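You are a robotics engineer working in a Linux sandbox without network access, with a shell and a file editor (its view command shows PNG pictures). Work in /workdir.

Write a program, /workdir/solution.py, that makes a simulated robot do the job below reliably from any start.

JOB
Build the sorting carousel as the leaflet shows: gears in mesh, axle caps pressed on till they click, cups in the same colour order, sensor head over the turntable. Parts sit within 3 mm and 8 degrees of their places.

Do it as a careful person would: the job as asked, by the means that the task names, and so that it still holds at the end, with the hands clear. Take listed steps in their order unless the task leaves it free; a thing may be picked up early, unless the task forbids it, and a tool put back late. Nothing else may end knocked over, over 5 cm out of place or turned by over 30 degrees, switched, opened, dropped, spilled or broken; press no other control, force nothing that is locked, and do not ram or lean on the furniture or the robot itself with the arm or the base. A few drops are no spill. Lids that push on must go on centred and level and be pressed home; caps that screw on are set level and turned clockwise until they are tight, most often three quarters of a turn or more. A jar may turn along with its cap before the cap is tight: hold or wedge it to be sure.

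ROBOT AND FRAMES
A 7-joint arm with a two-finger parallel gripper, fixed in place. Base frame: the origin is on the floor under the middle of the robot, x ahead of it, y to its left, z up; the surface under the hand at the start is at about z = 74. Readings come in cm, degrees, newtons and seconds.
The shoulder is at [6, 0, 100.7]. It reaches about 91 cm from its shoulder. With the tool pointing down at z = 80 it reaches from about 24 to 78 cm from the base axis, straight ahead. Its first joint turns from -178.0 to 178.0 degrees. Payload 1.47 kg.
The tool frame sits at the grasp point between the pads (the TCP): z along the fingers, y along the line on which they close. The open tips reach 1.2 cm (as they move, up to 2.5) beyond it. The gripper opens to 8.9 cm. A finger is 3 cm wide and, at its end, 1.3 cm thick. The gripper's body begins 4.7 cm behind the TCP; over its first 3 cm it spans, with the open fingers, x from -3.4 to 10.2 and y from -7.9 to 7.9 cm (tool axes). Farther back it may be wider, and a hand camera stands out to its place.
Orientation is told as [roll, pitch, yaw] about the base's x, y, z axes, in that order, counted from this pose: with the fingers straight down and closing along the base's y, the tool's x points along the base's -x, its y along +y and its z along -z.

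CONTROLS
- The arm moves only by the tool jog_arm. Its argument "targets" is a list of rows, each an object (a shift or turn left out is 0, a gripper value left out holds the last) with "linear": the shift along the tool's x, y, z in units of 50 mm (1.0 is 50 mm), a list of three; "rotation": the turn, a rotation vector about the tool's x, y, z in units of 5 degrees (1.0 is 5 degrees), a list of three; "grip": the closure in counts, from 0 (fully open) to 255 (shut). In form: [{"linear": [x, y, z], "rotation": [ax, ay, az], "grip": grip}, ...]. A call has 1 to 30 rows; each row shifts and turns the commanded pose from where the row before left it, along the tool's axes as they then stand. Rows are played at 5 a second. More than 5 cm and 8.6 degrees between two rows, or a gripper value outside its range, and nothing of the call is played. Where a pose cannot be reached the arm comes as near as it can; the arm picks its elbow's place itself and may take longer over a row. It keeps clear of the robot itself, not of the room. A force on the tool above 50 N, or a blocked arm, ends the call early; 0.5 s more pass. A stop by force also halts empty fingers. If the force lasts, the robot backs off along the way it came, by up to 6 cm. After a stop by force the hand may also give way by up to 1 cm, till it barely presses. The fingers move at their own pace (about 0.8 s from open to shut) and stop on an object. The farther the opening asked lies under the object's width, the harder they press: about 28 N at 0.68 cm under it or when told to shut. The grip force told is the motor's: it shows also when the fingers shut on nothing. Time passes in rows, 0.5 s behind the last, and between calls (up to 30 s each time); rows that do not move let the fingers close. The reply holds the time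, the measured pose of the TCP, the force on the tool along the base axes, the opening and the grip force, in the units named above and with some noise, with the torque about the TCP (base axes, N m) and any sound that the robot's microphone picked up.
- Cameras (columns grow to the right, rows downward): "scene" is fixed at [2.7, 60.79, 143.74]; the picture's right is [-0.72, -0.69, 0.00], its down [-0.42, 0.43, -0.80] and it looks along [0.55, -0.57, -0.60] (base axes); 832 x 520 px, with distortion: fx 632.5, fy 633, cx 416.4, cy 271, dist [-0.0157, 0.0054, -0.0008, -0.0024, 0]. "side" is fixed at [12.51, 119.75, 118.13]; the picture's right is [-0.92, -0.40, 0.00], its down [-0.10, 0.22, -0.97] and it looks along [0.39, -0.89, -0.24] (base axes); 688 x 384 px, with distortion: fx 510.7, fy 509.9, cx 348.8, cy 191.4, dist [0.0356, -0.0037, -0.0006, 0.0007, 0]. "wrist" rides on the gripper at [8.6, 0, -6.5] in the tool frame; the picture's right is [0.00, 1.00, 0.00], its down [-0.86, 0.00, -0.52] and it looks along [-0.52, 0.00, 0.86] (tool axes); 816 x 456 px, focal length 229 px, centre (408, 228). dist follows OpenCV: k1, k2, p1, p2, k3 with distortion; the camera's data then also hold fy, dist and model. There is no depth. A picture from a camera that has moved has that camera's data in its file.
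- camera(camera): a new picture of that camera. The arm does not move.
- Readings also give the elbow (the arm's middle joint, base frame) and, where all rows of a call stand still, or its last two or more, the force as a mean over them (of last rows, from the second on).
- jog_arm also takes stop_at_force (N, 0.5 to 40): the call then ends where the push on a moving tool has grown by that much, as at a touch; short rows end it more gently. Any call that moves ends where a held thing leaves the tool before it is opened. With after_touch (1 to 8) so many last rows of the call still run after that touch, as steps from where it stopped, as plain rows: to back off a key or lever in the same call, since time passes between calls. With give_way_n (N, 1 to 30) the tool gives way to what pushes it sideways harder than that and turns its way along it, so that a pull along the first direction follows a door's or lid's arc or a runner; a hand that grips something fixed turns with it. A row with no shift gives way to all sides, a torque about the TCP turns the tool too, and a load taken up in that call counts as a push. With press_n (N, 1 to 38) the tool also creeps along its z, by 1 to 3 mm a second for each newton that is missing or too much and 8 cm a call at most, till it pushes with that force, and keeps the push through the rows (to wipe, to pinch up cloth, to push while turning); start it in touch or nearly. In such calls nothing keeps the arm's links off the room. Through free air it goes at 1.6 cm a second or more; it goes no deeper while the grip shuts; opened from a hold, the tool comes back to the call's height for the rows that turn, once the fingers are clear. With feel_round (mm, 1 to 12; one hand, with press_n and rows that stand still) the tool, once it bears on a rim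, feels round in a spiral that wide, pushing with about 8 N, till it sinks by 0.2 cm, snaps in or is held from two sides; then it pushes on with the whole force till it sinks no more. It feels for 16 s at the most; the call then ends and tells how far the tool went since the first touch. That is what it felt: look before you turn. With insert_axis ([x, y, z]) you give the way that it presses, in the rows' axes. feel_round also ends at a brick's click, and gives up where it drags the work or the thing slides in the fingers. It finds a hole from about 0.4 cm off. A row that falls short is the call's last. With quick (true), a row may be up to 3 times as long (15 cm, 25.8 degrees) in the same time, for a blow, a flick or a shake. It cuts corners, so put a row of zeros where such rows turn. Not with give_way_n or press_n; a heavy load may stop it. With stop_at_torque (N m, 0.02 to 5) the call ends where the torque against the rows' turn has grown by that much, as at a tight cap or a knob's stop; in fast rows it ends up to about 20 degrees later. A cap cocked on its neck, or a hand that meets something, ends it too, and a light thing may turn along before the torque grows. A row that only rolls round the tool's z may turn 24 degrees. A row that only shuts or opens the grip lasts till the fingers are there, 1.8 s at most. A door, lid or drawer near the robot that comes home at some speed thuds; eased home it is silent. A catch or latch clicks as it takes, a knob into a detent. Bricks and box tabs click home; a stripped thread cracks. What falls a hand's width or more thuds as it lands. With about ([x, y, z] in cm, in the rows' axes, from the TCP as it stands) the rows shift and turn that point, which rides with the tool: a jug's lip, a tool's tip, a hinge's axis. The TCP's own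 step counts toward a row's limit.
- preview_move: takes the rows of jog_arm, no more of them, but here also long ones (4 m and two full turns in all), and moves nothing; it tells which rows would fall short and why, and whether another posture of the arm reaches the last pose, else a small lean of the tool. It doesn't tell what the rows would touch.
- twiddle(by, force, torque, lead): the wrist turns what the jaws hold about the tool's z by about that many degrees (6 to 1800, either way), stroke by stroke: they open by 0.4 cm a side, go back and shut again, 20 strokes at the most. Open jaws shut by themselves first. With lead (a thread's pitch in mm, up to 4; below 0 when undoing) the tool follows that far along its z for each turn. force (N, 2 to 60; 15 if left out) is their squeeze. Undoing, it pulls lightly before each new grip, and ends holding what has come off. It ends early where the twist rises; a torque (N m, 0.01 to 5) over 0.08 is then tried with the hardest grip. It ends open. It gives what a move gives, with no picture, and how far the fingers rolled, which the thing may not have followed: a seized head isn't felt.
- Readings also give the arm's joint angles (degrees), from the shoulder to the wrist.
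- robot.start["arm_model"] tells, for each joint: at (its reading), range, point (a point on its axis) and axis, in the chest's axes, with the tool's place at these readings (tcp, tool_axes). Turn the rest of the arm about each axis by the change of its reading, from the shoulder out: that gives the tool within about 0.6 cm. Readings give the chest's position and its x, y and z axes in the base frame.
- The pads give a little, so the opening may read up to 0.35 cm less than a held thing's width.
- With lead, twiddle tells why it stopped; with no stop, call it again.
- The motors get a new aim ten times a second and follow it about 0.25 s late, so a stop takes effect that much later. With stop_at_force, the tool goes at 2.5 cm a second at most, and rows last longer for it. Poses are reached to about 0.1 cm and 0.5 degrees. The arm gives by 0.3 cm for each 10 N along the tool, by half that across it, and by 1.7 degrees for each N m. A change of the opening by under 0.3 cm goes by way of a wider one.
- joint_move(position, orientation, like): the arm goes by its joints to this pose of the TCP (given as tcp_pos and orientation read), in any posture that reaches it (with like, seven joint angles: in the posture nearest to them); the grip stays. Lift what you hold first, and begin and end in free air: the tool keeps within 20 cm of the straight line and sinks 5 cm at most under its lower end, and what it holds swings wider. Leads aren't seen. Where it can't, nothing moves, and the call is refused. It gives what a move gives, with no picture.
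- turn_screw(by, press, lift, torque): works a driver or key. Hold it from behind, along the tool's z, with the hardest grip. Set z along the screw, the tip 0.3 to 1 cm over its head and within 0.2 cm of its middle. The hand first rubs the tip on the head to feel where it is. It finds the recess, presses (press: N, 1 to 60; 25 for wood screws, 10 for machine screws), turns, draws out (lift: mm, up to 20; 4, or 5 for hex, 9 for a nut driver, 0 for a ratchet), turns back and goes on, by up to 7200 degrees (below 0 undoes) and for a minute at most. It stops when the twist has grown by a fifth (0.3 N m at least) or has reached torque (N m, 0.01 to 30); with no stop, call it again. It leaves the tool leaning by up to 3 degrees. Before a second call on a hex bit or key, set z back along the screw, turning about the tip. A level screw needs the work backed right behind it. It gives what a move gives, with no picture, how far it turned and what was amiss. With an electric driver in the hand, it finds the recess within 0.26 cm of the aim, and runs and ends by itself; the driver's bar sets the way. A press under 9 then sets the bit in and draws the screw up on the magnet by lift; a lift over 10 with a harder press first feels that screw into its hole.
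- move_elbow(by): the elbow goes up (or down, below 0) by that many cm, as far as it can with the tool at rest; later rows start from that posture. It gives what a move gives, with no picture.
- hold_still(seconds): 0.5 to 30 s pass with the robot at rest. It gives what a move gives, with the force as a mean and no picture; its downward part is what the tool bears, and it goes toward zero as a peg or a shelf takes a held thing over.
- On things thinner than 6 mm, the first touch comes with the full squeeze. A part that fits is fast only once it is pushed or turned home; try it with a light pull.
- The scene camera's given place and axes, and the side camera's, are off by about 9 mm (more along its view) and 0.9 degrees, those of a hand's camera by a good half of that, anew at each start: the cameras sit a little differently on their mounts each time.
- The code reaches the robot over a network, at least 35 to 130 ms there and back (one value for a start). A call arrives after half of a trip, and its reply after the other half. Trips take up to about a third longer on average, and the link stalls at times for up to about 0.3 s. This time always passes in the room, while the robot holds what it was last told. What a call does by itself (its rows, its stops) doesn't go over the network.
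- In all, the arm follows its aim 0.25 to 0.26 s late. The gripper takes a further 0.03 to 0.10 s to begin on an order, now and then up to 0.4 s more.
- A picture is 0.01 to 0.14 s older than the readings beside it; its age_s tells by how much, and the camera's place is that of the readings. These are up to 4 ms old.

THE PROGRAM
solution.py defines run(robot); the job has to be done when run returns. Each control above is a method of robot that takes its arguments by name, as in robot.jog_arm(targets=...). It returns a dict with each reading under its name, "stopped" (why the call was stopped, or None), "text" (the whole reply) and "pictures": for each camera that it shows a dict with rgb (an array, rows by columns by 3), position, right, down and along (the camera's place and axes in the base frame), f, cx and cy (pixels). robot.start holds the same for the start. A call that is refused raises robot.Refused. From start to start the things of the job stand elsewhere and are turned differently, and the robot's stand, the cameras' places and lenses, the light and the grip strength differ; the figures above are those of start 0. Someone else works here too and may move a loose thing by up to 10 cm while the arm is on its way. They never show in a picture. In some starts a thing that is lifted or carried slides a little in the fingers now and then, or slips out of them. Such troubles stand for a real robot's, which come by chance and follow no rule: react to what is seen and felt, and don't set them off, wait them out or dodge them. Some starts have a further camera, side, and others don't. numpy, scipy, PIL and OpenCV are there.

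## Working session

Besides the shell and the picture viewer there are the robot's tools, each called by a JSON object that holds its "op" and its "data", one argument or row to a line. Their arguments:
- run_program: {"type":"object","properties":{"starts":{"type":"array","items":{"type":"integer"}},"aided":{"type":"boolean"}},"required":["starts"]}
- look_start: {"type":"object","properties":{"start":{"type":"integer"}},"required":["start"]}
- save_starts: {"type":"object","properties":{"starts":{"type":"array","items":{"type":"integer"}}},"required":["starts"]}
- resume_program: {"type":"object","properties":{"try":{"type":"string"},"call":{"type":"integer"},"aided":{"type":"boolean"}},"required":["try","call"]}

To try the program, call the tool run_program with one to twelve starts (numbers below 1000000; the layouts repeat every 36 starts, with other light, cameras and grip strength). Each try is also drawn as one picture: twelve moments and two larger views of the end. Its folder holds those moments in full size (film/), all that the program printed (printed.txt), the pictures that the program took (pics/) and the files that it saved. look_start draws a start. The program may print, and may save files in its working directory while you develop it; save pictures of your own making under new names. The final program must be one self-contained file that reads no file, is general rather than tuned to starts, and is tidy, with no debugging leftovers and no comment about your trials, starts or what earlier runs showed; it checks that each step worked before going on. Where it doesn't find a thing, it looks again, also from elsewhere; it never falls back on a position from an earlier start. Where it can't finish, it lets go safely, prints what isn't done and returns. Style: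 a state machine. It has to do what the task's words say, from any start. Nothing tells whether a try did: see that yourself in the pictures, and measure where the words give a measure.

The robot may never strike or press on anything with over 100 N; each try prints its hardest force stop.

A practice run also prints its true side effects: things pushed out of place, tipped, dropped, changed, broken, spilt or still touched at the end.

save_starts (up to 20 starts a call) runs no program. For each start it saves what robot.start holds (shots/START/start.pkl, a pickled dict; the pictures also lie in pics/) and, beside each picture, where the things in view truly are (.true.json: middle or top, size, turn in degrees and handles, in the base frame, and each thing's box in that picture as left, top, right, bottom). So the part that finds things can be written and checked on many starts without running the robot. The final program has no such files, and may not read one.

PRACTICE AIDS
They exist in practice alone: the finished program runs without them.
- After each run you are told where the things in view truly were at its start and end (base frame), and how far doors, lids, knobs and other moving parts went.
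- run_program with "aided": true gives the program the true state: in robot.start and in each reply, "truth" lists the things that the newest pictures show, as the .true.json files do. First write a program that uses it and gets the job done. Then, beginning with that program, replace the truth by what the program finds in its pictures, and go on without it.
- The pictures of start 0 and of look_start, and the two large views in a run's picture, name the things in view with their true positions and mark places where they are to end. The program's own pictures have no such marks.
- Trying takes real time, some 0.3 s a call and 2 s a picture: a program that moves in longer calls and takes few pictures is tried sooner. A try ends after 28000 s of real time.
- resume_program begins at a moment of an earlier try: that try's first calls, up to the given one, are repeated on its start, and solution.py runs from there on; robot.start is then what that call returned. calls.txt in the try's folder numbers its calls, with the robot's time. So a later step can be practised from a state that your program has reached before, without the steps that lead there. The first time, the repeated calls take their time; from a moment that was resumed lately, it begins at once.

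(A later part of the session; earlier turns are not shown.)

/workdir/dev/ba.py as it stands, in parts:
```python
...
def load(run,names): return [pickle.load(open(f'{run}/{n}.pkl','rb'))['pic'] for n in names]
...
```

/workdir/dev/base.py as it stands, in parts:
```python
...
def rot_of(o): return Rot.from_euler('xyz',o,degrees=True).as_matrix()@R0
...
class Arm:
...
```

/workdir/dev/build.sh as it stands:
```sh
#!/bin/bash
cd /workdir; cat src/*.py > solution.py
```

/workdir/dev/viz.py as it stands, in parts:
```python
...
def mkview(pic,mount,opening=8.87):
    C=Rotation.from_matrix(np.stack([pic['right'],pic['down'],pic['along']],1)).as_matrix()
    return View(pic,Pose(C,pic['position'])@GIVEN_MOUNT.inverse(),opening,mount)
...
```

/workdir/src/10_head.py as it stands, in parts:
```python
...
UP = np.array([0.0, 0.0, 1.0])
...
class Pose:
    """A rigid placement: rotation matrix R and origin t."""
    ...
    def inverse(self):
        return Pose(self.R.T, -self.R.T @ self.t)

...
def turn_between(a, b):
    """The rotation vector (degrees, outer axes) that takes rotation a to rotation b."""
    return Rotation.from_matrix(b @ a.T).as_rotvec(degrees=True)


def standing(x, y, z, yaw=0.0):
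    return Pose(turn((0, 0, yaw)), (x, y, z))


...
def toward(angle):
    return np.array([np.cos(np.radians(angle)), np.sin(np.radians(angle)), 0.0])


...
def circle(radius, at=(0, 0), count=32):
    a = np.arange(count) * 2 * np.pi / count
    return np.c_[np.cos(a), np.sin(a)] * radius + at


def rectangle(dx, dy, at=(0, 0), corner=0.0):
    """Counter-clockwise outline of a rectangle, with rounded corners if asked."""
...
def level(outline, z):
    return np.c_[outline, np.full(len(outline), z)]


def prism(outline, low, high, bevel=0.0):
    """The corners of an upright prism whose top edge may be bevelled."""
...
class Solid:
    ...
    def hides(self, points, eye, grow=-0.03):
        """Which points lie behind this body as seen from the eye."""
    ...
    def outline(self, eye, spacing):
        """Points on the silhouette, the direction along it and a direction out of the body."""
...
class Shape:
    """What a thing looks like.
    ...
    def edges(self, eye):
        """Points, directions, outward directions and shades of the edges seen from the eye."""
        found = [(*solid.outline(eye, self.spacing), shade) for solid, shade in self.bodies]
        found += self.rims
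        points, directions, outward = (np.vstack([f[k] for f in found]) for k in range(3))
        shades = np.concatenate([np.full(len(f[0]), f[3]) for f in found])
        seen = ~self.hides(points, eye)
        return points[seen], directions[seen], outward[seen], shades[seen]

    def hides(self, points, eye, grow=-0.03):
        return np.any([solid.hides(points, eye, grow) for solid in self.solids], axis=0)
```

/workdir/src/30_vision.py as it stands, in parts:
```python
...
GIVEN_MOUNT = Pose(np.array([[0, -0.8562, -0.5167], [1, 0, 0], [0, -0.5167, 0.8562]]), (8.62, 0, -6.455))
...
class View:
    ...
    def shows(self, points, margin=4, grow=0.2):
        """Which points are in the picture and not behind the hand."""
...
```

```bash
cd /workdir && python - <<'E'
import re
s=open('src/10_head.py').read()
s=s.replace("""        found = [(*solid.outline(eye, self.spacing), shade) for solid, shade in self.bodies]
        found += self.rims
        points, directions, outward = (np.vstack([f[k] for f in found]) for k in range(3))
        shades = np.concatenate([np.full(len(f[0]), f[3]) for f in found])
        seen = ~self.hides(points, eye)
""","""        found = [(*solid.outline(eye, self.spacing), shade) for solid, shade in self.bodies]
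        silhouette = sum(len(f[0]) for f in found)
        found += self.rims
        points, directions, outward = (np.vstack([f[k] for f in found]) for k in range(3))
        shades = np.concatenate([np.full(len(f[0]), f[3]) for f in found])
        sunk = 0.15 * (np.arange(len(points)) >= silhouette)
        seen = ~self.hides(points + sunk[:, None] * UP, eye)
""")
open('src/10_head.py','w').write(s)
E
cat > src/20_kit.py <<'E'


# ---------------------------------------------------------------- the kit

MODULE = 0.25
BORE = 0.42
PLATE_SIZE = (28.22, 14.94)
PLATE_TOP = 1.0
# Plate frame: x from the mast's socket toward the crank, y away from the lettering.
AXLES = {'large': (-3.53, 0.0, 9.3), 'medium': (2.67, -2.03, 4.4),
         'small': (6.02, 1.0, 4.4), 'pinion': (9.34, -0.78, 7.35)}
SOCKET = (-12.13, 0.0)
SOCKET_TOP = 3.0
TEETH = {'large': 32, 'medium': 20, 'small': 16, 'pinion': 14}
SEATS = [4.3 * toward(45 + 90 * k)[:2] for k in range(4)]


def gear_outline(teeth):
    pitch = MODULE * teeth / 2
    flank = np.array([(pitch - 0.31, 0.15), (pitch, 0.13), (pitch + 0.18, 0.05)])
    tooth = level(np.vstack([flank * (1, -1), flank[::-1]]), 0)
    return np.vstack([standing(0, 0, 0, 360 * k / teeth)(tooth)[:, :2] for k in range(teeth)])


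def gear_shape(teeth, hub):
    disc = prism(circle(MODULE * teeth / 2 - 0.31), 0, 1)
    rims = [(gear_outline(teeth), 1, 0), (circle(BORE), 3.8 if hub else 1, -1)]
    if not hub:
        return Shape([], rims, [disc], 0.08)
    return Shape([(prism(rectangle(1.6, 1.6), 2.8, 3.8, 0.1), 0), (prism(circle(1.25), 1, 2.8), 0)],
                 rims, [disc], 0.08)


def cap_corners():
    profile = [(0.88, 0), (0.88, 1.33), (0.76, 1.46), (0.5, 1.54), (0.1, 1.58)]
    return np.vstack([level(circle(r), z) for r, z in profile])


def plate_shape():
    screws = list(itertools.product((-12.99, 12.99), (-6.4, 6.4)))
    bodies = [(prism(rectangle(*PLATE_SIZE, corner=0.76), 0, PLATE_TOP, 0.05), -1)]
    rims = [(rectangle(side, side, SOCKET), SOCKET_TOP, shade) for side, shade in ((2.56, 1), (1.45, -1))]
    rims += [(circle(r, at), PLATE_TOP + 0.3, shade) for at in screws for r, shade in ((0.41, 1), (0.2, -1))]
    cores = [prism(rectangle(2.56, 2.56, SOCKET), PLATE_TOP, SOCKET_TOP)]
    cores += [prism(circle(0.4, (x, y), 12), PLATE_TOP, top, 0.1) for x, y, top in AXLES.values()]
    return Shape(bodies, rims, cores, 0.25)


PLATE = plate_shape()
SHAPES = {
    'bush': Shape([(prism(circle(0.885), 0, 1.38), 0)], [(circle(0.43), 1.28, -1)], spacing=0.06),
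    'cap': Shape([(cap_corners(), -1)], spacing=0.06),
    'large': gear_shape(TEETH['large'], True),
    'medium': gear_shape(TEETH['medium'], False),
    'small': gear_shape(TEETH['small'], False),
    'pinion': gear_shape(TEETH['pinion'], True),
    'turntable': Shape([(prism(circle(6.69, count=64), 0, 0.45), 0)],
                       [(circle(1.39), 3, 1), (circle(BORE), 3, -1)]
                       + [(circle(r, at), 1.05, s) for at in SEATS for r, s in ((2.05, -1), (2.34, 1))],
                       [prism(circle(1.39), 0.45, 3)], 0.2),
    'crank': Shape([(prism(rectangle(5.08, 2.59, (1.24, 0), 0.64), 0, 1, 0.05), -1),
                    (prism(circle(0.75, (2.79, 0)), 1, 3.58, 0.2), 0)],
                   [(rectangle(1.66, 1.66), 1, -1)]),
    'cup': Shape([(prism(circle(1.99, count=48), 0, 2.4), 0)], [(circle(1.8, count=48), 2.4, -1)]),
    'mast': Shape([(np.vstack([prism(rectangle(1.4, 1.4), 0.11, 10.2, 0.11),
                               level(rectangle(1.18, 1.18), 0)]), 0)]),
    'head': Shape([(prism(rectangle(6.78, 2.38, (2.2, 0)), 0, 2.4, 0.05), 0)],
                  [(circle(0.815, (4.29, 0)), 2.42, 0)]),
}
E
dev/build.sh; python - <<'E'
import sys; sys.path.insert(0,'/workdir/dev')
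from viz import *
from base import rot_of
import glob
for n in sorted(int(p.split('/')[-1]) for p in glob.glob('/workdir/shots/*')):
    d=pickle.load(open(f'/workdir/shots/{n}/start.pkl','rb'))
    pic=d['pictures']['wrist']
    C=Pose(np.stack([pic['right'],pic['down'],pic['along']],1),pic['position'])
    T=Pose(rot_of(d['orientation']),d['tcp_pos'])
    T2=C@GIVEN_MOUNT.inverse()
    print(n,d['tcp_pos'],np.round(d['joint angles']).astype(int),(T2.t-T.t).round(2),turn_between(T.R,T2.R).round(2),d['chest position'])
print({k:v for k,v in pic.items() if k!='rgb'})
E
```

```text
0 [49.61, -0.15, 103.57] [  87  -36  -68  113  -33   84 -152] [-0.03 -0.09  0.01] [ 0.07 -0.11  0.01] [0.0, -0.02, 100.71]
1 [29.77, -31.28, 109.13] [-51 -16  -1 114   0  83 128] [ 0.07 -0.    0.  ] [ 0.14 -0.05  0.02] [0.02, -0.02, 100.71]
2 [39.01, -3.83, 112.57] [  70  -49  -44  114  -32  103 -151] [0.02 0.04 0.02] [-0.02  0.01  0.1 ] [0.01, 0.0, 100.7]
3 [38.46, 3.91, 106.81] [  80  -53  -45  125  -35   96 -136] [ 0.07 -0.01  0.02] [-0.01 -0.04 -0.01] [-0.0, -0.02, 100.71]
4 [47.51, -13.45, 107.42] [-57 -10  36 108   6  80 157] [0.06 0.   0.  ] [0.03 0.02 0.  ] [0.0, 0.0, 100.7]
5 [26.99, 39.17, 109.24] [  61   -6    1  104    0   83 -118] [-0.04 -0.07 -0.  ] [ 0.   -0.1  -0.01] [-0.0, 0.01, 100.7]
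6 [40.65, 9.37, 103.17] [  69  -34  -42  128  -22   79 -144] [ 0.02  0.09 -0.01] [-0.09 -0.05 -0.06] [0.01, 0.02, 100.69]
7 [36.86, -28.0, 112.35] [-30 -11 -10 103  -2  88 140] [-0.05  0.04  0.  ] [-0.05  0.01 -0.08] [0.02, -0.0, 100.7]
8 [43.98, 5.98, 105.81] [  85  -41  -54  118  -32   88 -141] [-0.05  0.08  0.01] [-0.03  0.02 -0.  ] [0.01, -0.0, 100.71]
9 [33.63, -35.62, 102.25] [-50  -5  -2 114   0  72 128] [ 0.05  0.03 -0.01] [-0.1   0.   -0.03] [0.0, -0.0, 100.71]
10 [42.3, -4.48, 105.34] [  73  -50  -53  122  -38   93 -150] [ 0.04 -0.05 -0.  ] [ 0.03 -0.08  0.07] [-0.02, -0.02, 100.71]
11 [34.55, 30.82, 110.68] [  45  -11    2  106    0   85 -133] [ 0.01  0.06 -0.01] [ 0.04 -0.01  0.02] [0.01, -0.01, 100.68]
12 [45.77, 6.7, 102.73] [  52  -19  -37  122  -12   74 -160] [-0.07 -0.02  0.  ] [0.01 0.03 0.08] [0.01, -0.02, 100.71]
13 [44.59, -3.04, 112.36] [  77  -40  -53  106  -32   99 -154] [ 0.02 -0.08  0.  ] [ 0.07 -0.04 -0.03] [-0.01, 0.0, 100.7]
14 [43.41, -13.25, 110.67] [-36 -16  14 110   4  86 157] [0.04 0.03 0.01] [-0.03  0.13 -0.02] [0.0, -0.01, 100.71]
15 [39.14, 1.24, 109.56] [  77  -51  -45  120  -33  100 -141] [ 0.04 -0.04  0.01] [-0.02 -0.08  0.04] [0.01, -0.01, 100.7]
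16 [36.75, 13.49, 108.55] [  68  -34  -32  123  -17   87 -138] [ 0.06  0.05 -0.03] [-0.04  0.01  0.06] [0.0, 0.01, 100.7]
17 [37.39, -4.2, 107.13] [  69  -58  -44  125  -37  100 -146] [-0.09  0.01 -0.01] [ 0.09  0.01 -0.04] [0.01, -0.02, 100.71]
18 [39.0, 3.58, 104.97] [  74  -49  -46  128  -33   91 -140] [ 0.08 -0.04 -0.  ] [ 0.04 -0.02  0.07] [-0.0, -0.02, 100.71]
19 [45.12, -14.91, 108.93] [-48 -13  24 109   5  83 155] [ 0.07 -0.1   0.03] [-0.12 -0.02 -0.12] [0.0, -0.01, 100.7]
20 [42.09, -19.17, 104.06] [-44 -14  14 119   4  75 149] [ 0.04  0.1  -0.02] [ 0.01 -0.04  0.  ] [0.01, -0.01, 100.7]
21 [22.38, -31.56, 109.26] [-62 -24   0 119   0  84 118] [-0.08 -0.07 -0.02] [-0.01 -0.   -0.06] [-0.0, -0.0, 100.68]
22 [44.05, -11.3, 110.35] [-34 -16  14 110   4  85 160] [ 0.   -0.07  0.01] [ 0.02 -0.01 -0.04] [-0.02, 0.01, 100.69]
23 [31.52, -37.57, 107.48] [-55  -5   0 105   0  80 124] [-0.05  0.1   0.02] [-0.06 -0.06  0.01] [0.0, 0.0, 100.68]
36 [44.8, 29.1, 103.16] [  34    1    2  105    0   74 -143] [-0.07  0.05  0.04] [ 0.02 -0.11 -0.07] [0.01, 0.01, 100.7]
37 [45.55, 4.37, 103.65] [  85  -41  -59  119  -34   85 -143] [ 0.08 -0.02  0.01] [-0.02 -0.1   0.01] [-0.02, 0.02, 100.69]
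38 [38.43, 37.07, 106.07] [  48    3    1   98    0   79 -131] [-0.04  0.03  0.03] [-0.03 -0.05 -0.02] [-0.01, 0.02, 100.7]
72 [38.19, -14.63, 108.44] [-35 -24   8 121   4  83 152] [0.03 0.03 0.01] [-0.01 -0.06 -0.07] [0.01, 0.0, 100.7]
73 [42.84, 31.88, 101.71] [  39    2    2  106    0   72 -139] [-0.05 -0.06  0.01] [ 0.05  0.02 -0.02] [0.0, -0.02, 100.69]
108 [36.55, 38.92, 108.63] [  51    3    1   93    0   83 -128] [0.05 0.05 0.  ] [-0.05  0.   -0.02] [-0.0, -0.0, 100.7]
{'position': array([ 27.98,  38.99, 115.09]), 'right': array([ 0.002,  1.   , -0.001]), 'down': array([ 0.856, -0.001,  0.517]), 'along': array([ 0.517, -0.002, -0.856]), 'f': 228.8, 'cx': 408.0, 'cy': 228.0, 'age_s': 0.045}
```

```bash
cd /workdir && cat > dev/exp_motion.py <<'E'
import sys; sys.path.insert(0,'/workdir/dev')
import numpy as np, pickle
from base import *
def run(robot):
    a=Arm(robot); log=[]
    a.last=robot.joint_move(position=[55,0,100],orientation=[0,0,180],like=[0,0,0,100,0,90,0])
    cmd=np.array([55,0,100.]); R=rot_of([0,0,180])
    def step(d,zero=0,tag='',**k):
        nonlocal cmd
        d=np.array(d,float); n=max(1,int(np.ceil(np.linalg.norm(d)/4)))
        rows=[{'linear':(R.T@d/n/5).tolist()}]*n+[{'linear':[0,0,0]}]*zero
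        r=robot.jog_arm(targets=rows,**k); cmd=cmd+d
        print(tag,cmd.round(2),(np.array(r['tcp_pos'])-cmd).round(2),r['orientation'],r['joint angles'],r['time_s'])
        return r
    print(a.last['text'])
    step([0,0,0],2)
    step([7,5,-12],0,'long')
    for i in range(3): step([0,0,0],0,'rest')
    for i in range(10): step([0.03,0,0],0,'x')
    for i in range(10): step([0,0.03,0],0,'y')
    for i in range(10): step([0,-0.03,0],0,'-y')
    for i in range(8): step([0,0,-0.3],0,'z')
    for i in range(4):
        step([0,-6,3],3,'away'); step([0,6,-3],3,'back')
    r=step([0,0,3],0,'up',stop_at_force=5)
    r=step([0,0,-3],0,'down',stop_at_force=5)
    print(r['text'])
E
cp dev/exp_motion.py solution.py
```

```text
(no output)
```

{"op": "run_program", "data": {
  "starts": [0]
}}

```text
start 0: the program ran to its end; ended at 54 s after 54 calls; force stops 0; side effects: none; picture: runs/007_start0/film.png
truly, at the start (base frame, cm): large gear middle [63.1, -28.8, 75.9], turned -1.0 degrees; medium gear middle [73.4, -34.4, 74.5], turned -95.0 degrees; small gear middle [46.6, -9.2, 74.5], turned -72.0 degrees; pinion middle [65.9, -38.2, 75.9], turned -69.0 degrees; brass bush middle [54.5, -29.3, 74.7], turned 117.0 degrees; brass bush middle [79.8, 10.4, 74.7], turned 117.0 degrees; brass bush middle [72.9, -23.3, 74.7], turned 71.0 degrees; brass bush middle [76.6, -18.4, 74.7], turned -8.0 degrees; turntable middle [75.2, 31.9, 75.5], turned -71.0 degrees; red sorting cup middle [47.0, 35.0, 75.2], turned 2.0 degrees; green sorting cup middle [44.1, 21.8, 75.2], turned 76.0 degrees; blue sorting cup middle [53.8, 19.9, 75.2], turned -96.0 degrees; yellow sorting cup middle [59.1, 28.8, 75.2], turned 43.0 degrees; crank handle middle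 [44.7, -19.2, 75.8], turned 55.0 degrees; square mast middle [48.4, -31.9, 74.7], turned -7.0 degrees; sensor head middle [54.8, -40.2, 75.2], turned 61.0 degrees
truly, at the end (base frame, cm): large gear middle [63.1, -28.8, 75.9], turned -1.0 degrees; medium gear middle [73.4, -34.4, 74.5], turned -95.0 degrees; small gear middle [46.6, -9.2, 74.5], turned -72.0 degrees; pinion middle [65.9, -38.2, 75.9], turned -69.0 degrees; brass bush middle [54.5, -29.3, 74.7], turned 117.0 degrees; brass bush middle [79.8, 10.4, 74.7], turned 117.0 degrees; brass bush middle [72.9, -23.3, 74.7], turned 71.0 degrees; brass bush middle [76.6, -18.4, 74.7], turned -8.0 degrees; turntable middle [75.2, 31.9, 75.5], turned -71.0 degrees; red sorting cup middle [47.0, 35.0, 75.2], turned 2.0 degrees; green sorting cup middle [44.1, 21.8, 75.2], turned 76.0 degrees; blue sorting cup middle [53.8, 19.9, 75.2], turned -96.0 degrees; yellow sorting cup middle [59.1, 28.8, 75.2], turned 43.0 degrees; crank handle middle [44.7, -19.2, 75.8], turned 55.0 degrees; square mast middle [48.4, -31.9, 74.7], turned -7.0 degrees; sensor head middle [54.8, -40.2, 75.2], turned 61.0 degrees
-0.2, 0.0, 180.0] [11.5, 23.1, -7.4, 101.5, 3.8, 55.6, 2.5] 30.9
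-y [62.3  5.  88. ] [-0.05 -0.07  0.01] [-0.2, 0.1, -180.0] [11.4, 23.0, -7.4, 101.6, 3.8, 55.5, 2.4] 31.6
z [62.3  5.  87.7] [-0.09 -0.03 -0.07] [-0.2, 0.0, 180.0] [11.4, 23.3, -7.4, 101.9, 3.8, 55.1, 2.5] 32.4
z [62.3  5.  87.4] [ 0.01  0.07 -0.05] [-0.2, 0.0, 180.0] [11.5, 23.6, -7.3, 101.8, 3.9, 54.8, 2.5] 33.1
z [62.3  5.  87.1] [ 0.02  0.04 -0.12] [-0.3, 0.0, 180.0] [11.4, 23.9, -7.3, 102.0, 3.9, 54.2, 2.5] 33.9
z [62.3  5.  86.8] [-0.    0.   -0.03] [-0.2, 0.1, 180.0] [11.4, 24.0, -7.3, 102.3, 4.0, 53.9, 2.4] 34.7
z [62.3  5.  86.5] [ 0.03  0.01 -0.09] [-0.2, 0.0, 180.0] [11.3, 24.4, -7.2, 102.4, 4.0, 53.5, 2.4] 35.4
z [62.3  5.  86.2] [ 0.02  0.05 -0.12] [-0.2, 0.0, 180.0] [11.4, 24.7, -7.2, 102.5, 4.1, 53.0, 2.4] 36.2
z [62.3  5.  85.9] [-0.05 -0.03 -0.06] [-0.3, 0.1, 180.0] [11.3, 24.7, -7.2, 102.9, 4.1, 52.6, 2.3] 37.0
z [62.3  5.  85.6] [-0.02  0.01 -0.07] [-0.2, 0.1, 180.0] [11.3, 25.0, -7.2, 103.0, 4.1, 52.2, 2.3] 37.7
away [62.3 -1.  88.6] [-0.07  0.06  0.1 ] [-0.2, 0.1, 180.0] [6.7, 22.2, -8.8, 101.7, 4.3, 56.4, -3.8] 39.3
back [62.3  5.  85.6] [-0.14  0.09  0.22] [-0.1, 0.0, 180.0] [11.2, 24.6, -6.9, 103.0, 3.7, 52.6, 2.7] 40.8
away [62.3 -1.  88.6] [-0.02 -0.02 -0.21] [-0.1, 0.0, 180.0] [6.4, 22.5, -8.5, 101.7, 4.0, 56.1, -3.7] 42.4
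back [62.3  5.  85.6] [-0.03 -0.24 -0.03] [-0.1, 0.0, 180.0] [10.6, 24.9, -6.6, 103.0, 3.7, 52.3, 2.4] 44.0
away [62.3 -1.  88.6] [-0.1  -0.19 -0.15] [-0.1, 0.0, 180.0] [6.0, 22.3, -8.2, 101.9, 3.9, 56.1, -3.8] 45.5
back [62.3  5.  85.6] [-0.11 -0.16 -0.1 ] [-0.1, 0.0, 180.0] [10.4, 24.9, -6.3, 103.2, 3.5, 52.1, 2.6] 47.1
away [62.3 -1.  88.6] [ 0.07 -0.05 -0.08] [-0.1, 0.0, 180.0] [5.8, 22.6, -7.9, 101.4, 3.7, 56.3, -3.6] 48.6
back [62.3  5.  85.6] [ 0.25 -0.11  0.09] [-0.1, 0.0, 180.0] [10.1, 25.3, -6.0, 102.1, 3.3, 52.7, 2.7] 50.2
up [62.3  5.  88.6] [ 0.04 -0.09  0.2 ] [-0.1, 0.0, 179.9] [10.2, 22.6, -6.1, 100.8, 2.9, 56.7, 3.1] 52.0
down [62.3  5.  85.6] [0.04 0.07 0.04] [-0.1, 0.0, 180.0] [10.2, 25.0, -5.8, 102.7, 3.2, 52.5, 3.0] 53.7
time_s: 53.7
tcp_pos: [62.34, 5.07, 85.64]
orientation: [-0.1, 0.0, 180.0]
contact_force: [0.8, -0.6, 0.2]
wrist_torque: [0.0, 0.0, 0.03]
opening: 8.85
finger_force: 0.1
joint angles: [10.2, 25.0, -5.8, 102.7, 3.2, 52.5, 3.0]
elbow: [22.8, 2.5, 124.97]
joints allow a turn about the tool's z of: [200.0, -190.0]
chest position: [0.0, -0.02, 100.71]
chest axes: [[1.0, 0.0, 0.0], [0.0, 1.0, 0.0], [0.0, 0.0, 1.0]]
```

```bash
cd /workdir && head -52 runs/007_start0/printed.txt | cut -c1-130
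```

```text
time_s: 3.8
tcp_pos: [55.04, -0.02, 99.97]
orientation: [-0.3, 0.0, 179.9]
contact_force: [-0.4, -0.6, 1.3]
wrist_torque: [-0.01, -0.03, 0.02]
opening: 8.85
finger_force: 0.1
joint angles: [9.9, 2.9, -10.3, 108.2, 0.8, 69.0, -0.5]
elbow: [12.45, 0.1, 129.81]
chest position: [0.0, -0.02, 100.71]
chest axes: [[1.0, 0.0, 0.0], [0.0, 1.0, 0.0], [0.0, 0.0, 1.0]]
 [ 55.   0. 100.] [ 0.02  0.   -0.02] [-0.2, 0.0, 180.0] [10.0, 2.8, -10.3, 108.2, 0.8, 68.9, -0.6] 4.9
long [62.  5. 88.] [-0.03  0.07 -0.1 ] [-0.2, -0.1, -180.0] [11.6, 22.7, -7.4, 102.2, 3.7, 55.3, 2.6] 6.4
rest [62.  5. 88.] [-0.02  0.06 -0.04] [-0.2, 0.1, 180.0] [11.6, 22.6, -7.4, 102.3, 3.8, 55.3, 2.6] 7.2
rest [62.  5. 88.] [-0.02  0.06 -0.04] [-0.2, 0.0, 180.0] [11.6, 22.6, -7.4, 102.3, 3.8, 55.3, 2.6] 8.0
rest [62.  5. 88.] [-0.01  0.06 -0.04] [-0.2, 0.0, 180.0] [11.6, 22.6, -7.4, 102.3, 3.8, 55.3, 2.6] 8.7
x [62.03  5.   88.  ] [ 0.07  0.05 -0.07] [-0.2, 0.0, 180.0] [11.6, 22.8, -7.4, 101.9, 3.8, 55.4, 2.6] 9.5
x [62.06  5.   88.  ] [ 0.05  0.05 -0.05] [-0.2, 0.0, 180.0] [11.6, 22.8, -7.4, 102.0, 3.8, 55.4, 2.6] 10.2
x [62.09  5.   88.  ] [ 0.02  0.05 -0.05] [-0.2, 0.0, 180.0] [11.6, 22.8, -7.4, 102.0, 3.8, 55.4, 2.6] 11.0
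x [62.12  5.   88.  ] [-0.02  0.05 -0.05] [-0.2, 0.0, 180.0] [11.6, 22.8, -7.4, 102.0, 3.8, 55.4, 2.6] 11.8
x [62.15  5.   88.  ] [-0.05  0.05 -0.05] [-0.2, 0.0, 180.0] [11.6, 22.8, -7.4, 102.0, 3.8, 55.4, 2.6] 12.5
x [62.18  5.   88.  ] [ 0.01 -0.01 -0.04] [-0.2, 0.0, 180.0] [11.5, 22.9, -7.5, 101.8, 3.8, 55.4, 2.5] 13.3
x [62.21  5.   88.  ] [ 0.06 -0.1   0.08] [-0.2, 0.1, 180.0] [11.4, 23.0, -7.5, 101.5, 3.8, 55.6, 2.4] 14.1
x [62.24  5.   88.  ] [ 0.01 -0.09  0.05] [-0.2, 0.0, 180.0] [11.4, 23.0, -7.5, 101.6, 3.8, 55.6, 2.4] 14.8
x [62.27  5.   88.  ] [ 0.02 -0.08 -0.02] [-0.2, 0.1, 180.0] [11.4, 23.0, -7.5, 101.6, 3.8, 55.5, 2.4] 15.6
x [62.3  5.  88. ] [-0.03 -0.07  0.05] [-0.2, 0.1, 180.0] [11.4, 23.0, -7.5, 101.6, 3.8, 55.6, 2.4] 16.4
y [62.3   5.03 88.  ] [-0.03 -0.1   0.04] [-0.2, 0.0, 180.0] [11.4, 23.0, -7.5, 101.6, 3.8, 55.6, 2.4] 17.1
y [62.3   5.06 88.  ] [-0.05 -0.    0.03] [-0.2, 0.0, -180.0] [11.6, 23.0, -7.4, 101.5, 3.8, 55.6, 2.6] 17.9
y [62.3   5.09 88.  ] [-0.05 -0.02 -0.07] [-0.2, 0.0, 180.0] [11.5, 23.1, -7.4, 101.6, 3.8, 55.5, 2.6] 18.6
y [62.3   5.12 88.  ] [0.03 0.03 0.04] [-0.2, 0.1, -180.0] [11.6, 23.1, -7.4, 101.3, 3.8, 55.7, 2.6] 19.4
y [62.3   5.15 88.  ] [-0.09  0.09 -0.01] [-0.2, 0.0, -180.0] [11.7, 23.0, -7.4, 101.6, 3.8, 55.5, 2.8] 20.2
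y [62.3   5.18 88.  ] [-0.02 -0.02  0.02] [-0.2, 0.0, 180.0] [11.6, 23.1, -7.4, 101.5, 3.8, 55.6, 2.7] 20.9
y [62.3   5.21 88.  ] [-0.03 -0.04  0.02] [-0.2, 0.0, 180.0] [11.6, 23.1, -7.4, 101.5, 3.8, 55.6, 2.7] 21.7
y [62.3   5.24 88.  ] [-0.1  -0.   -0.13] [-0.2, 0.0, -180.0] [11.7, 23.1, -7.4, 101.7, 3.8, 55.4, 2.8] 22.5
y [62.3   5.27 88.  ] [-0.09 -0.02  0.03] [-0.2, 0.1, 180.0] [11.7, 23.0, -7.4, 101.6, 3.8, 55.5, 2.8] 23.2
y [62.3  5.3 88. ] [-0.1  -0.06  0.01] [-0.2, 0.0, 180.0] [11.7, 23.0, -7.4, 101.7, 3.8, 55.5, 2.8] 24.0
-y [62.3   5.27 88.  ] [-0.01 -0.11  0.12] [-0.2, 0.1, 180.0] [11.6, 23.0, -7.4, 101.4, 3.8, 55.7, 2.7] 24.8
-y [62.3   5.24 88.  ] [-0.13 -0.01 -0.04] [-0.2, 0.0, 180.0] [11.7, 23.0, -7.4, 101.7, 3.8, 55.5, 2.8] 25.5
-y [62.3   5.21 88.  ] [ 0.05 -0.   -0.03] [-0.2, 0.0, 180.0] [11.6, 23.2, -7.3, 101.3, 3.8, 55.6, 2.7] 26.3
-y [62.3   5.18 88.  ] [-0.   -0.02  0.  ] [-0.2, 0.0, 180.0] [11.6, 23.1, -7.4, 101.4, 3.8, 55.6, 2.7] 27.0
-y [62.3   5.15 88.  ] [-0.    0.02 -0.01] [-0.2, 0.0, 180.0] [11.6, 23.1, -7.4, 101.4, 3.8, 55.6, 2.7] 27.8
-y [62.3   5.12 88.  ] [ 0.08 -0.03 -0.02] [-0.2, 0.0, 180.0] [11.5, 23.2, -7.4, 101.2, 3.8, 55.7, 2.6] 28.6
-y [62.3   5.09 88.  ] [ 0.08  0.01 -0.02] [-0.2, 0.0, 180.0] [11.5, 23.2, -7.4, 101.3, 3.8, 55.7, 2.6] 29.3
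-y [62.3   5.06 88.  ] [-0.01 -0.02  0.01] [-0.2, 0.0, 180.0] [11.5, 23.1, -7.4, 101.5, 3.8, 55.6, 2.5] 30.1
-y [62.3   5.03 88.  ] [-0.    0.02  0.01] [-0.2, 0.0, 180.0] [11.5, 23.1, -7.4, 101.5, 3.8, 55.6, 2.5] 30.9
-y [62.3  5.  88. ] [-0.05 -0.07  0.01] [-0.2, 0.1, -180.0] [11.4, 23.0, -7.4, 101.6, 3.8, 55.5, 2.4] 31.6
z [62.3  5.  87.7] [-0.09 -0.03 -0.07] [-0.2, 0.0, 180.0] [11.4, 23.3, -7.4, 101.9, 3.8, 55.1, 2.5] 32.4
z [62.3  5.  87.4] [ 0.01  0.07 -0.05] [-0.2, 0.0, 180.0] [11.5, 23.6, -7.3, 101.8, 3.9, 54.8, 2.5] 33.1
z [62.3  5.  87.1] [ 0.02  0.04 -0.12] [-0.3, 0.0, 180.0] [11.4, 23.9, -7.3, 102.0, 3.9, 54.2, 2.5] 33.9
z [62.3  5.  86.8] [-0.    0.   -0.03] [-0.2, 0.1, 180.0] [11.4, 24.0, -7.3, 102.3, 4.0, 53.9, 2.4] 34.7
z [62.3  5.  86.5] [ 0.03  0.01 -0.09] [-0.2, 0.0, 180.0] [11.3, 24.4, -7.2, 102.4, 4.0, 53.5, 2.4] 35.4
z [62.3  5.  86.2] [ 0.02  0.05 -0.12] [-0.2, 0.0, 180.0] [11.4, 24.7, -7.2, 102.5, 4.1, 53.0, 2.4] 36.2
```

```bash
cd /workdir && dev/build.sh && cat > dev/colstat.py <<'E'
import sys; sys.path.insert(0,'/workdir/dev')
from viz import *
import glob, json, collections
st=collections.defaultdict(list); tabs=[]
for n in sorted(int(p.split('/')[-1]) for p in glob.glob('/workdir/shots/*')):
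    d=pickle.load(open(f'/workdir/shots/{n}/start.pkl','rb'))
    v=mkview(d['pictures']['wrist'],GIVEN_MOUNT)
    T=json.load(open(glob.glob(f'/workdir/shots/{n}/pics/*wrist.true.json')[0]))['things']
    L=np.log(v.smooth+3)
    ring=[]
    for t in T:
        l,tp,r,b=t['box']
        if l<4 or tp<4 or r>810 or b>450: continue
        ring+= [L[tp-3,l:r],L[b+3,l:r]]
    tab=np.median(np.vstack(ring),0); tabs.append(np.exp(tab))
    for t in T:
        l,tp,r,b=t['box']
        if l<100 or tp<4 or r>716 or b>450: continue
        if not v.shows(np.array([t['centre']]),grow=1.0)[0]: continue
        P=(L[tp:b+1,l:r+1]-tab).reshape(-1,3)
        f=np.c_[P.mean(1),P[:,0]-P[:,1],P[:,2]-P[:,1]]
        dist=np.hypot(f[:,1],f[:,2])+0.3*abs(f[:,0])
        k=dist>np.percentile(dist,65)
        st[t['name']].append(np.median(f[k],0))
tabs=np.array(tabs); print(tabs.min(0),tabs.max(0),np.log(tabs[:,0]/tabs[:,2]).round(2))
for k,a in st.items():
    a=np.array(a); print(f'{k:20s}',len(a),'med',np.median(a,0).round(2),'lo',np.percentile(a,5,axis=0).round(2),'hi',np.percentile(a,95,axis=0).round(2))
E
python dev/colstat.py; python - <<'E'
import cv2,numpy as np,glob
ims=[cv2.imread(glob.glob(f'/workdir/shots/{n}/pics/*wrist.png')[0]) for n in (2,5,9,16)]
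cv2.imwrite('/workdir/tmp/a.png',np.vstack([np.hstack(ims[:2]),np.hstack(ims[2:])]))
E
```

```text
Traceback (most recent call last):
  File "/workdir/dev/colstat.py", line 12, in <module>
    l,tp,r,b=t['box']
             ~^^^^^^^
KeyError: 'box'
```

View /workdir/tmp/a.png

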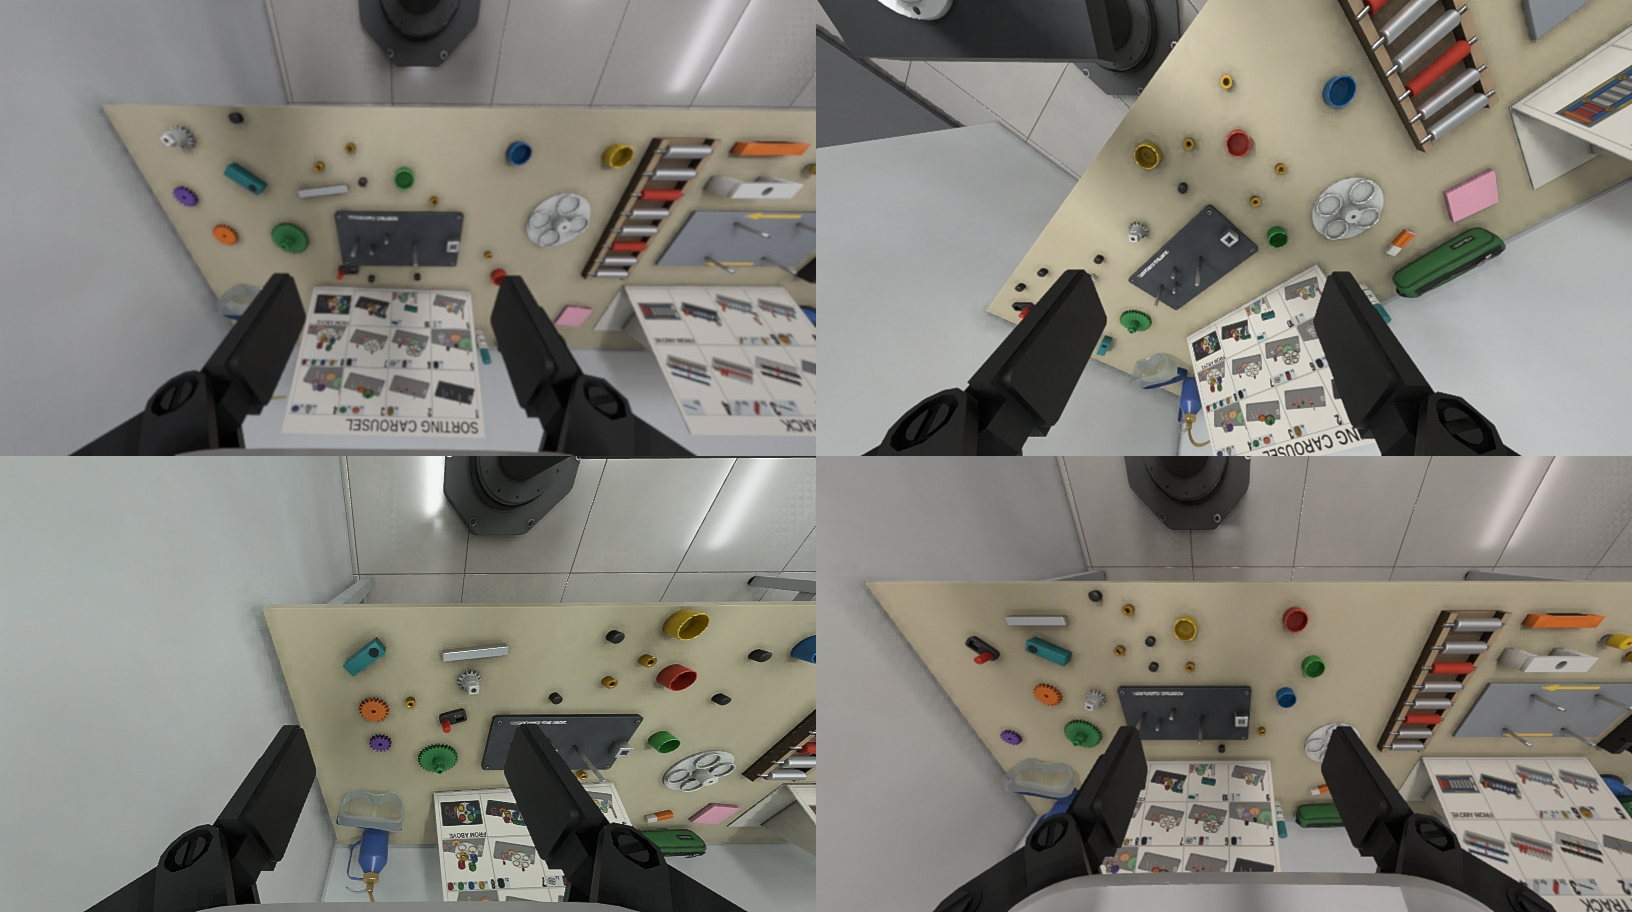

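```bash
cd /workdir && sed -i "s/\['things'\]$/['things']; T=[t for t in T if 'box' in t]/" dev/colstat.py && python dev/colstat.py
```

```text
[126.073 122.703  94.137] [195.099 180.737 151.792] [0.25 0.07 0.21 0.29 0.19 0.23 0.29 0.38 0.18 0.22 0.29 0.27 0.39 0.26 0.23 0.27 0.26 0.22 0.26 0.25 0.23 0.25 0.31 0.23 0.27 0.22 0.16 0.23 0.19 0.15]
large gear           14 med [-0.8  -0.75 -0.34] lo [-0.91 -0.78 -0.35] hi [-0.73 -0.71 -0.31]
small gear           24 med [-0.4   0.26  0.79] lo [-0.58  0.24  0.76] hi [-0.3   0.28  0.82]
pinion               23 med [-0.22 -0.05  0.13] lo [-0.42 -0.06  0.12] hi [ 0.12 -0.04  0.14]
brass bush           101 med [-0.8   0.21 -0.74] lo [-1.09  0.18 -1.04] hi [-0.55  0.25 -0.61]
red sorting cup      25 med [-1.44  1.2  -0.2 ] lo [-1.67  0.95 -0.32] hi [-1.08  1.33 -0.07]
green sorting cup    26 med [-1.27 -0.92 -0.71] lo [-1.52 -1.05 -0.8 ] hi [-1.08 -0.81 -0.57]
blue sorting cup     24 med [-1.39 -1.19  0.64] lo [-1.61 -1.33  0.56] hi [-1.06 -0.74  0.68]
yellow sorting cup   28 med [-1.1   0.2  -1.47] lo [-1.33  0.18 -1.84] hi [-0.82  0.23 -1.12]
crank handle         23 med [-1.    0.16  0.1 ] lo [-1.18  0.01  0.08] hi [-0.78  0.61  0.14]
square mast          25 med [ 0.14 -0.06  0.17] lo [ 0.07 -0.07  0.15] hi [ 0.31 -0.06  0.19]
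sensor head          21 med [-0.54 -0.82  0.18] lo [-0.7  -0.89  0.17] hi [-0.44 -0.71  0.19]
medium gear          17 med [-0.41  0.57 -0.61] lo [-0.56  0.56 -0.7 ] hi [-0.34  0.59 -0.56]
turntable            14 med [ 0.2  -0.06  0.15] lo [-0.15 -0.06  0.14] hi [ 0.28 -0.05  0.16]
```

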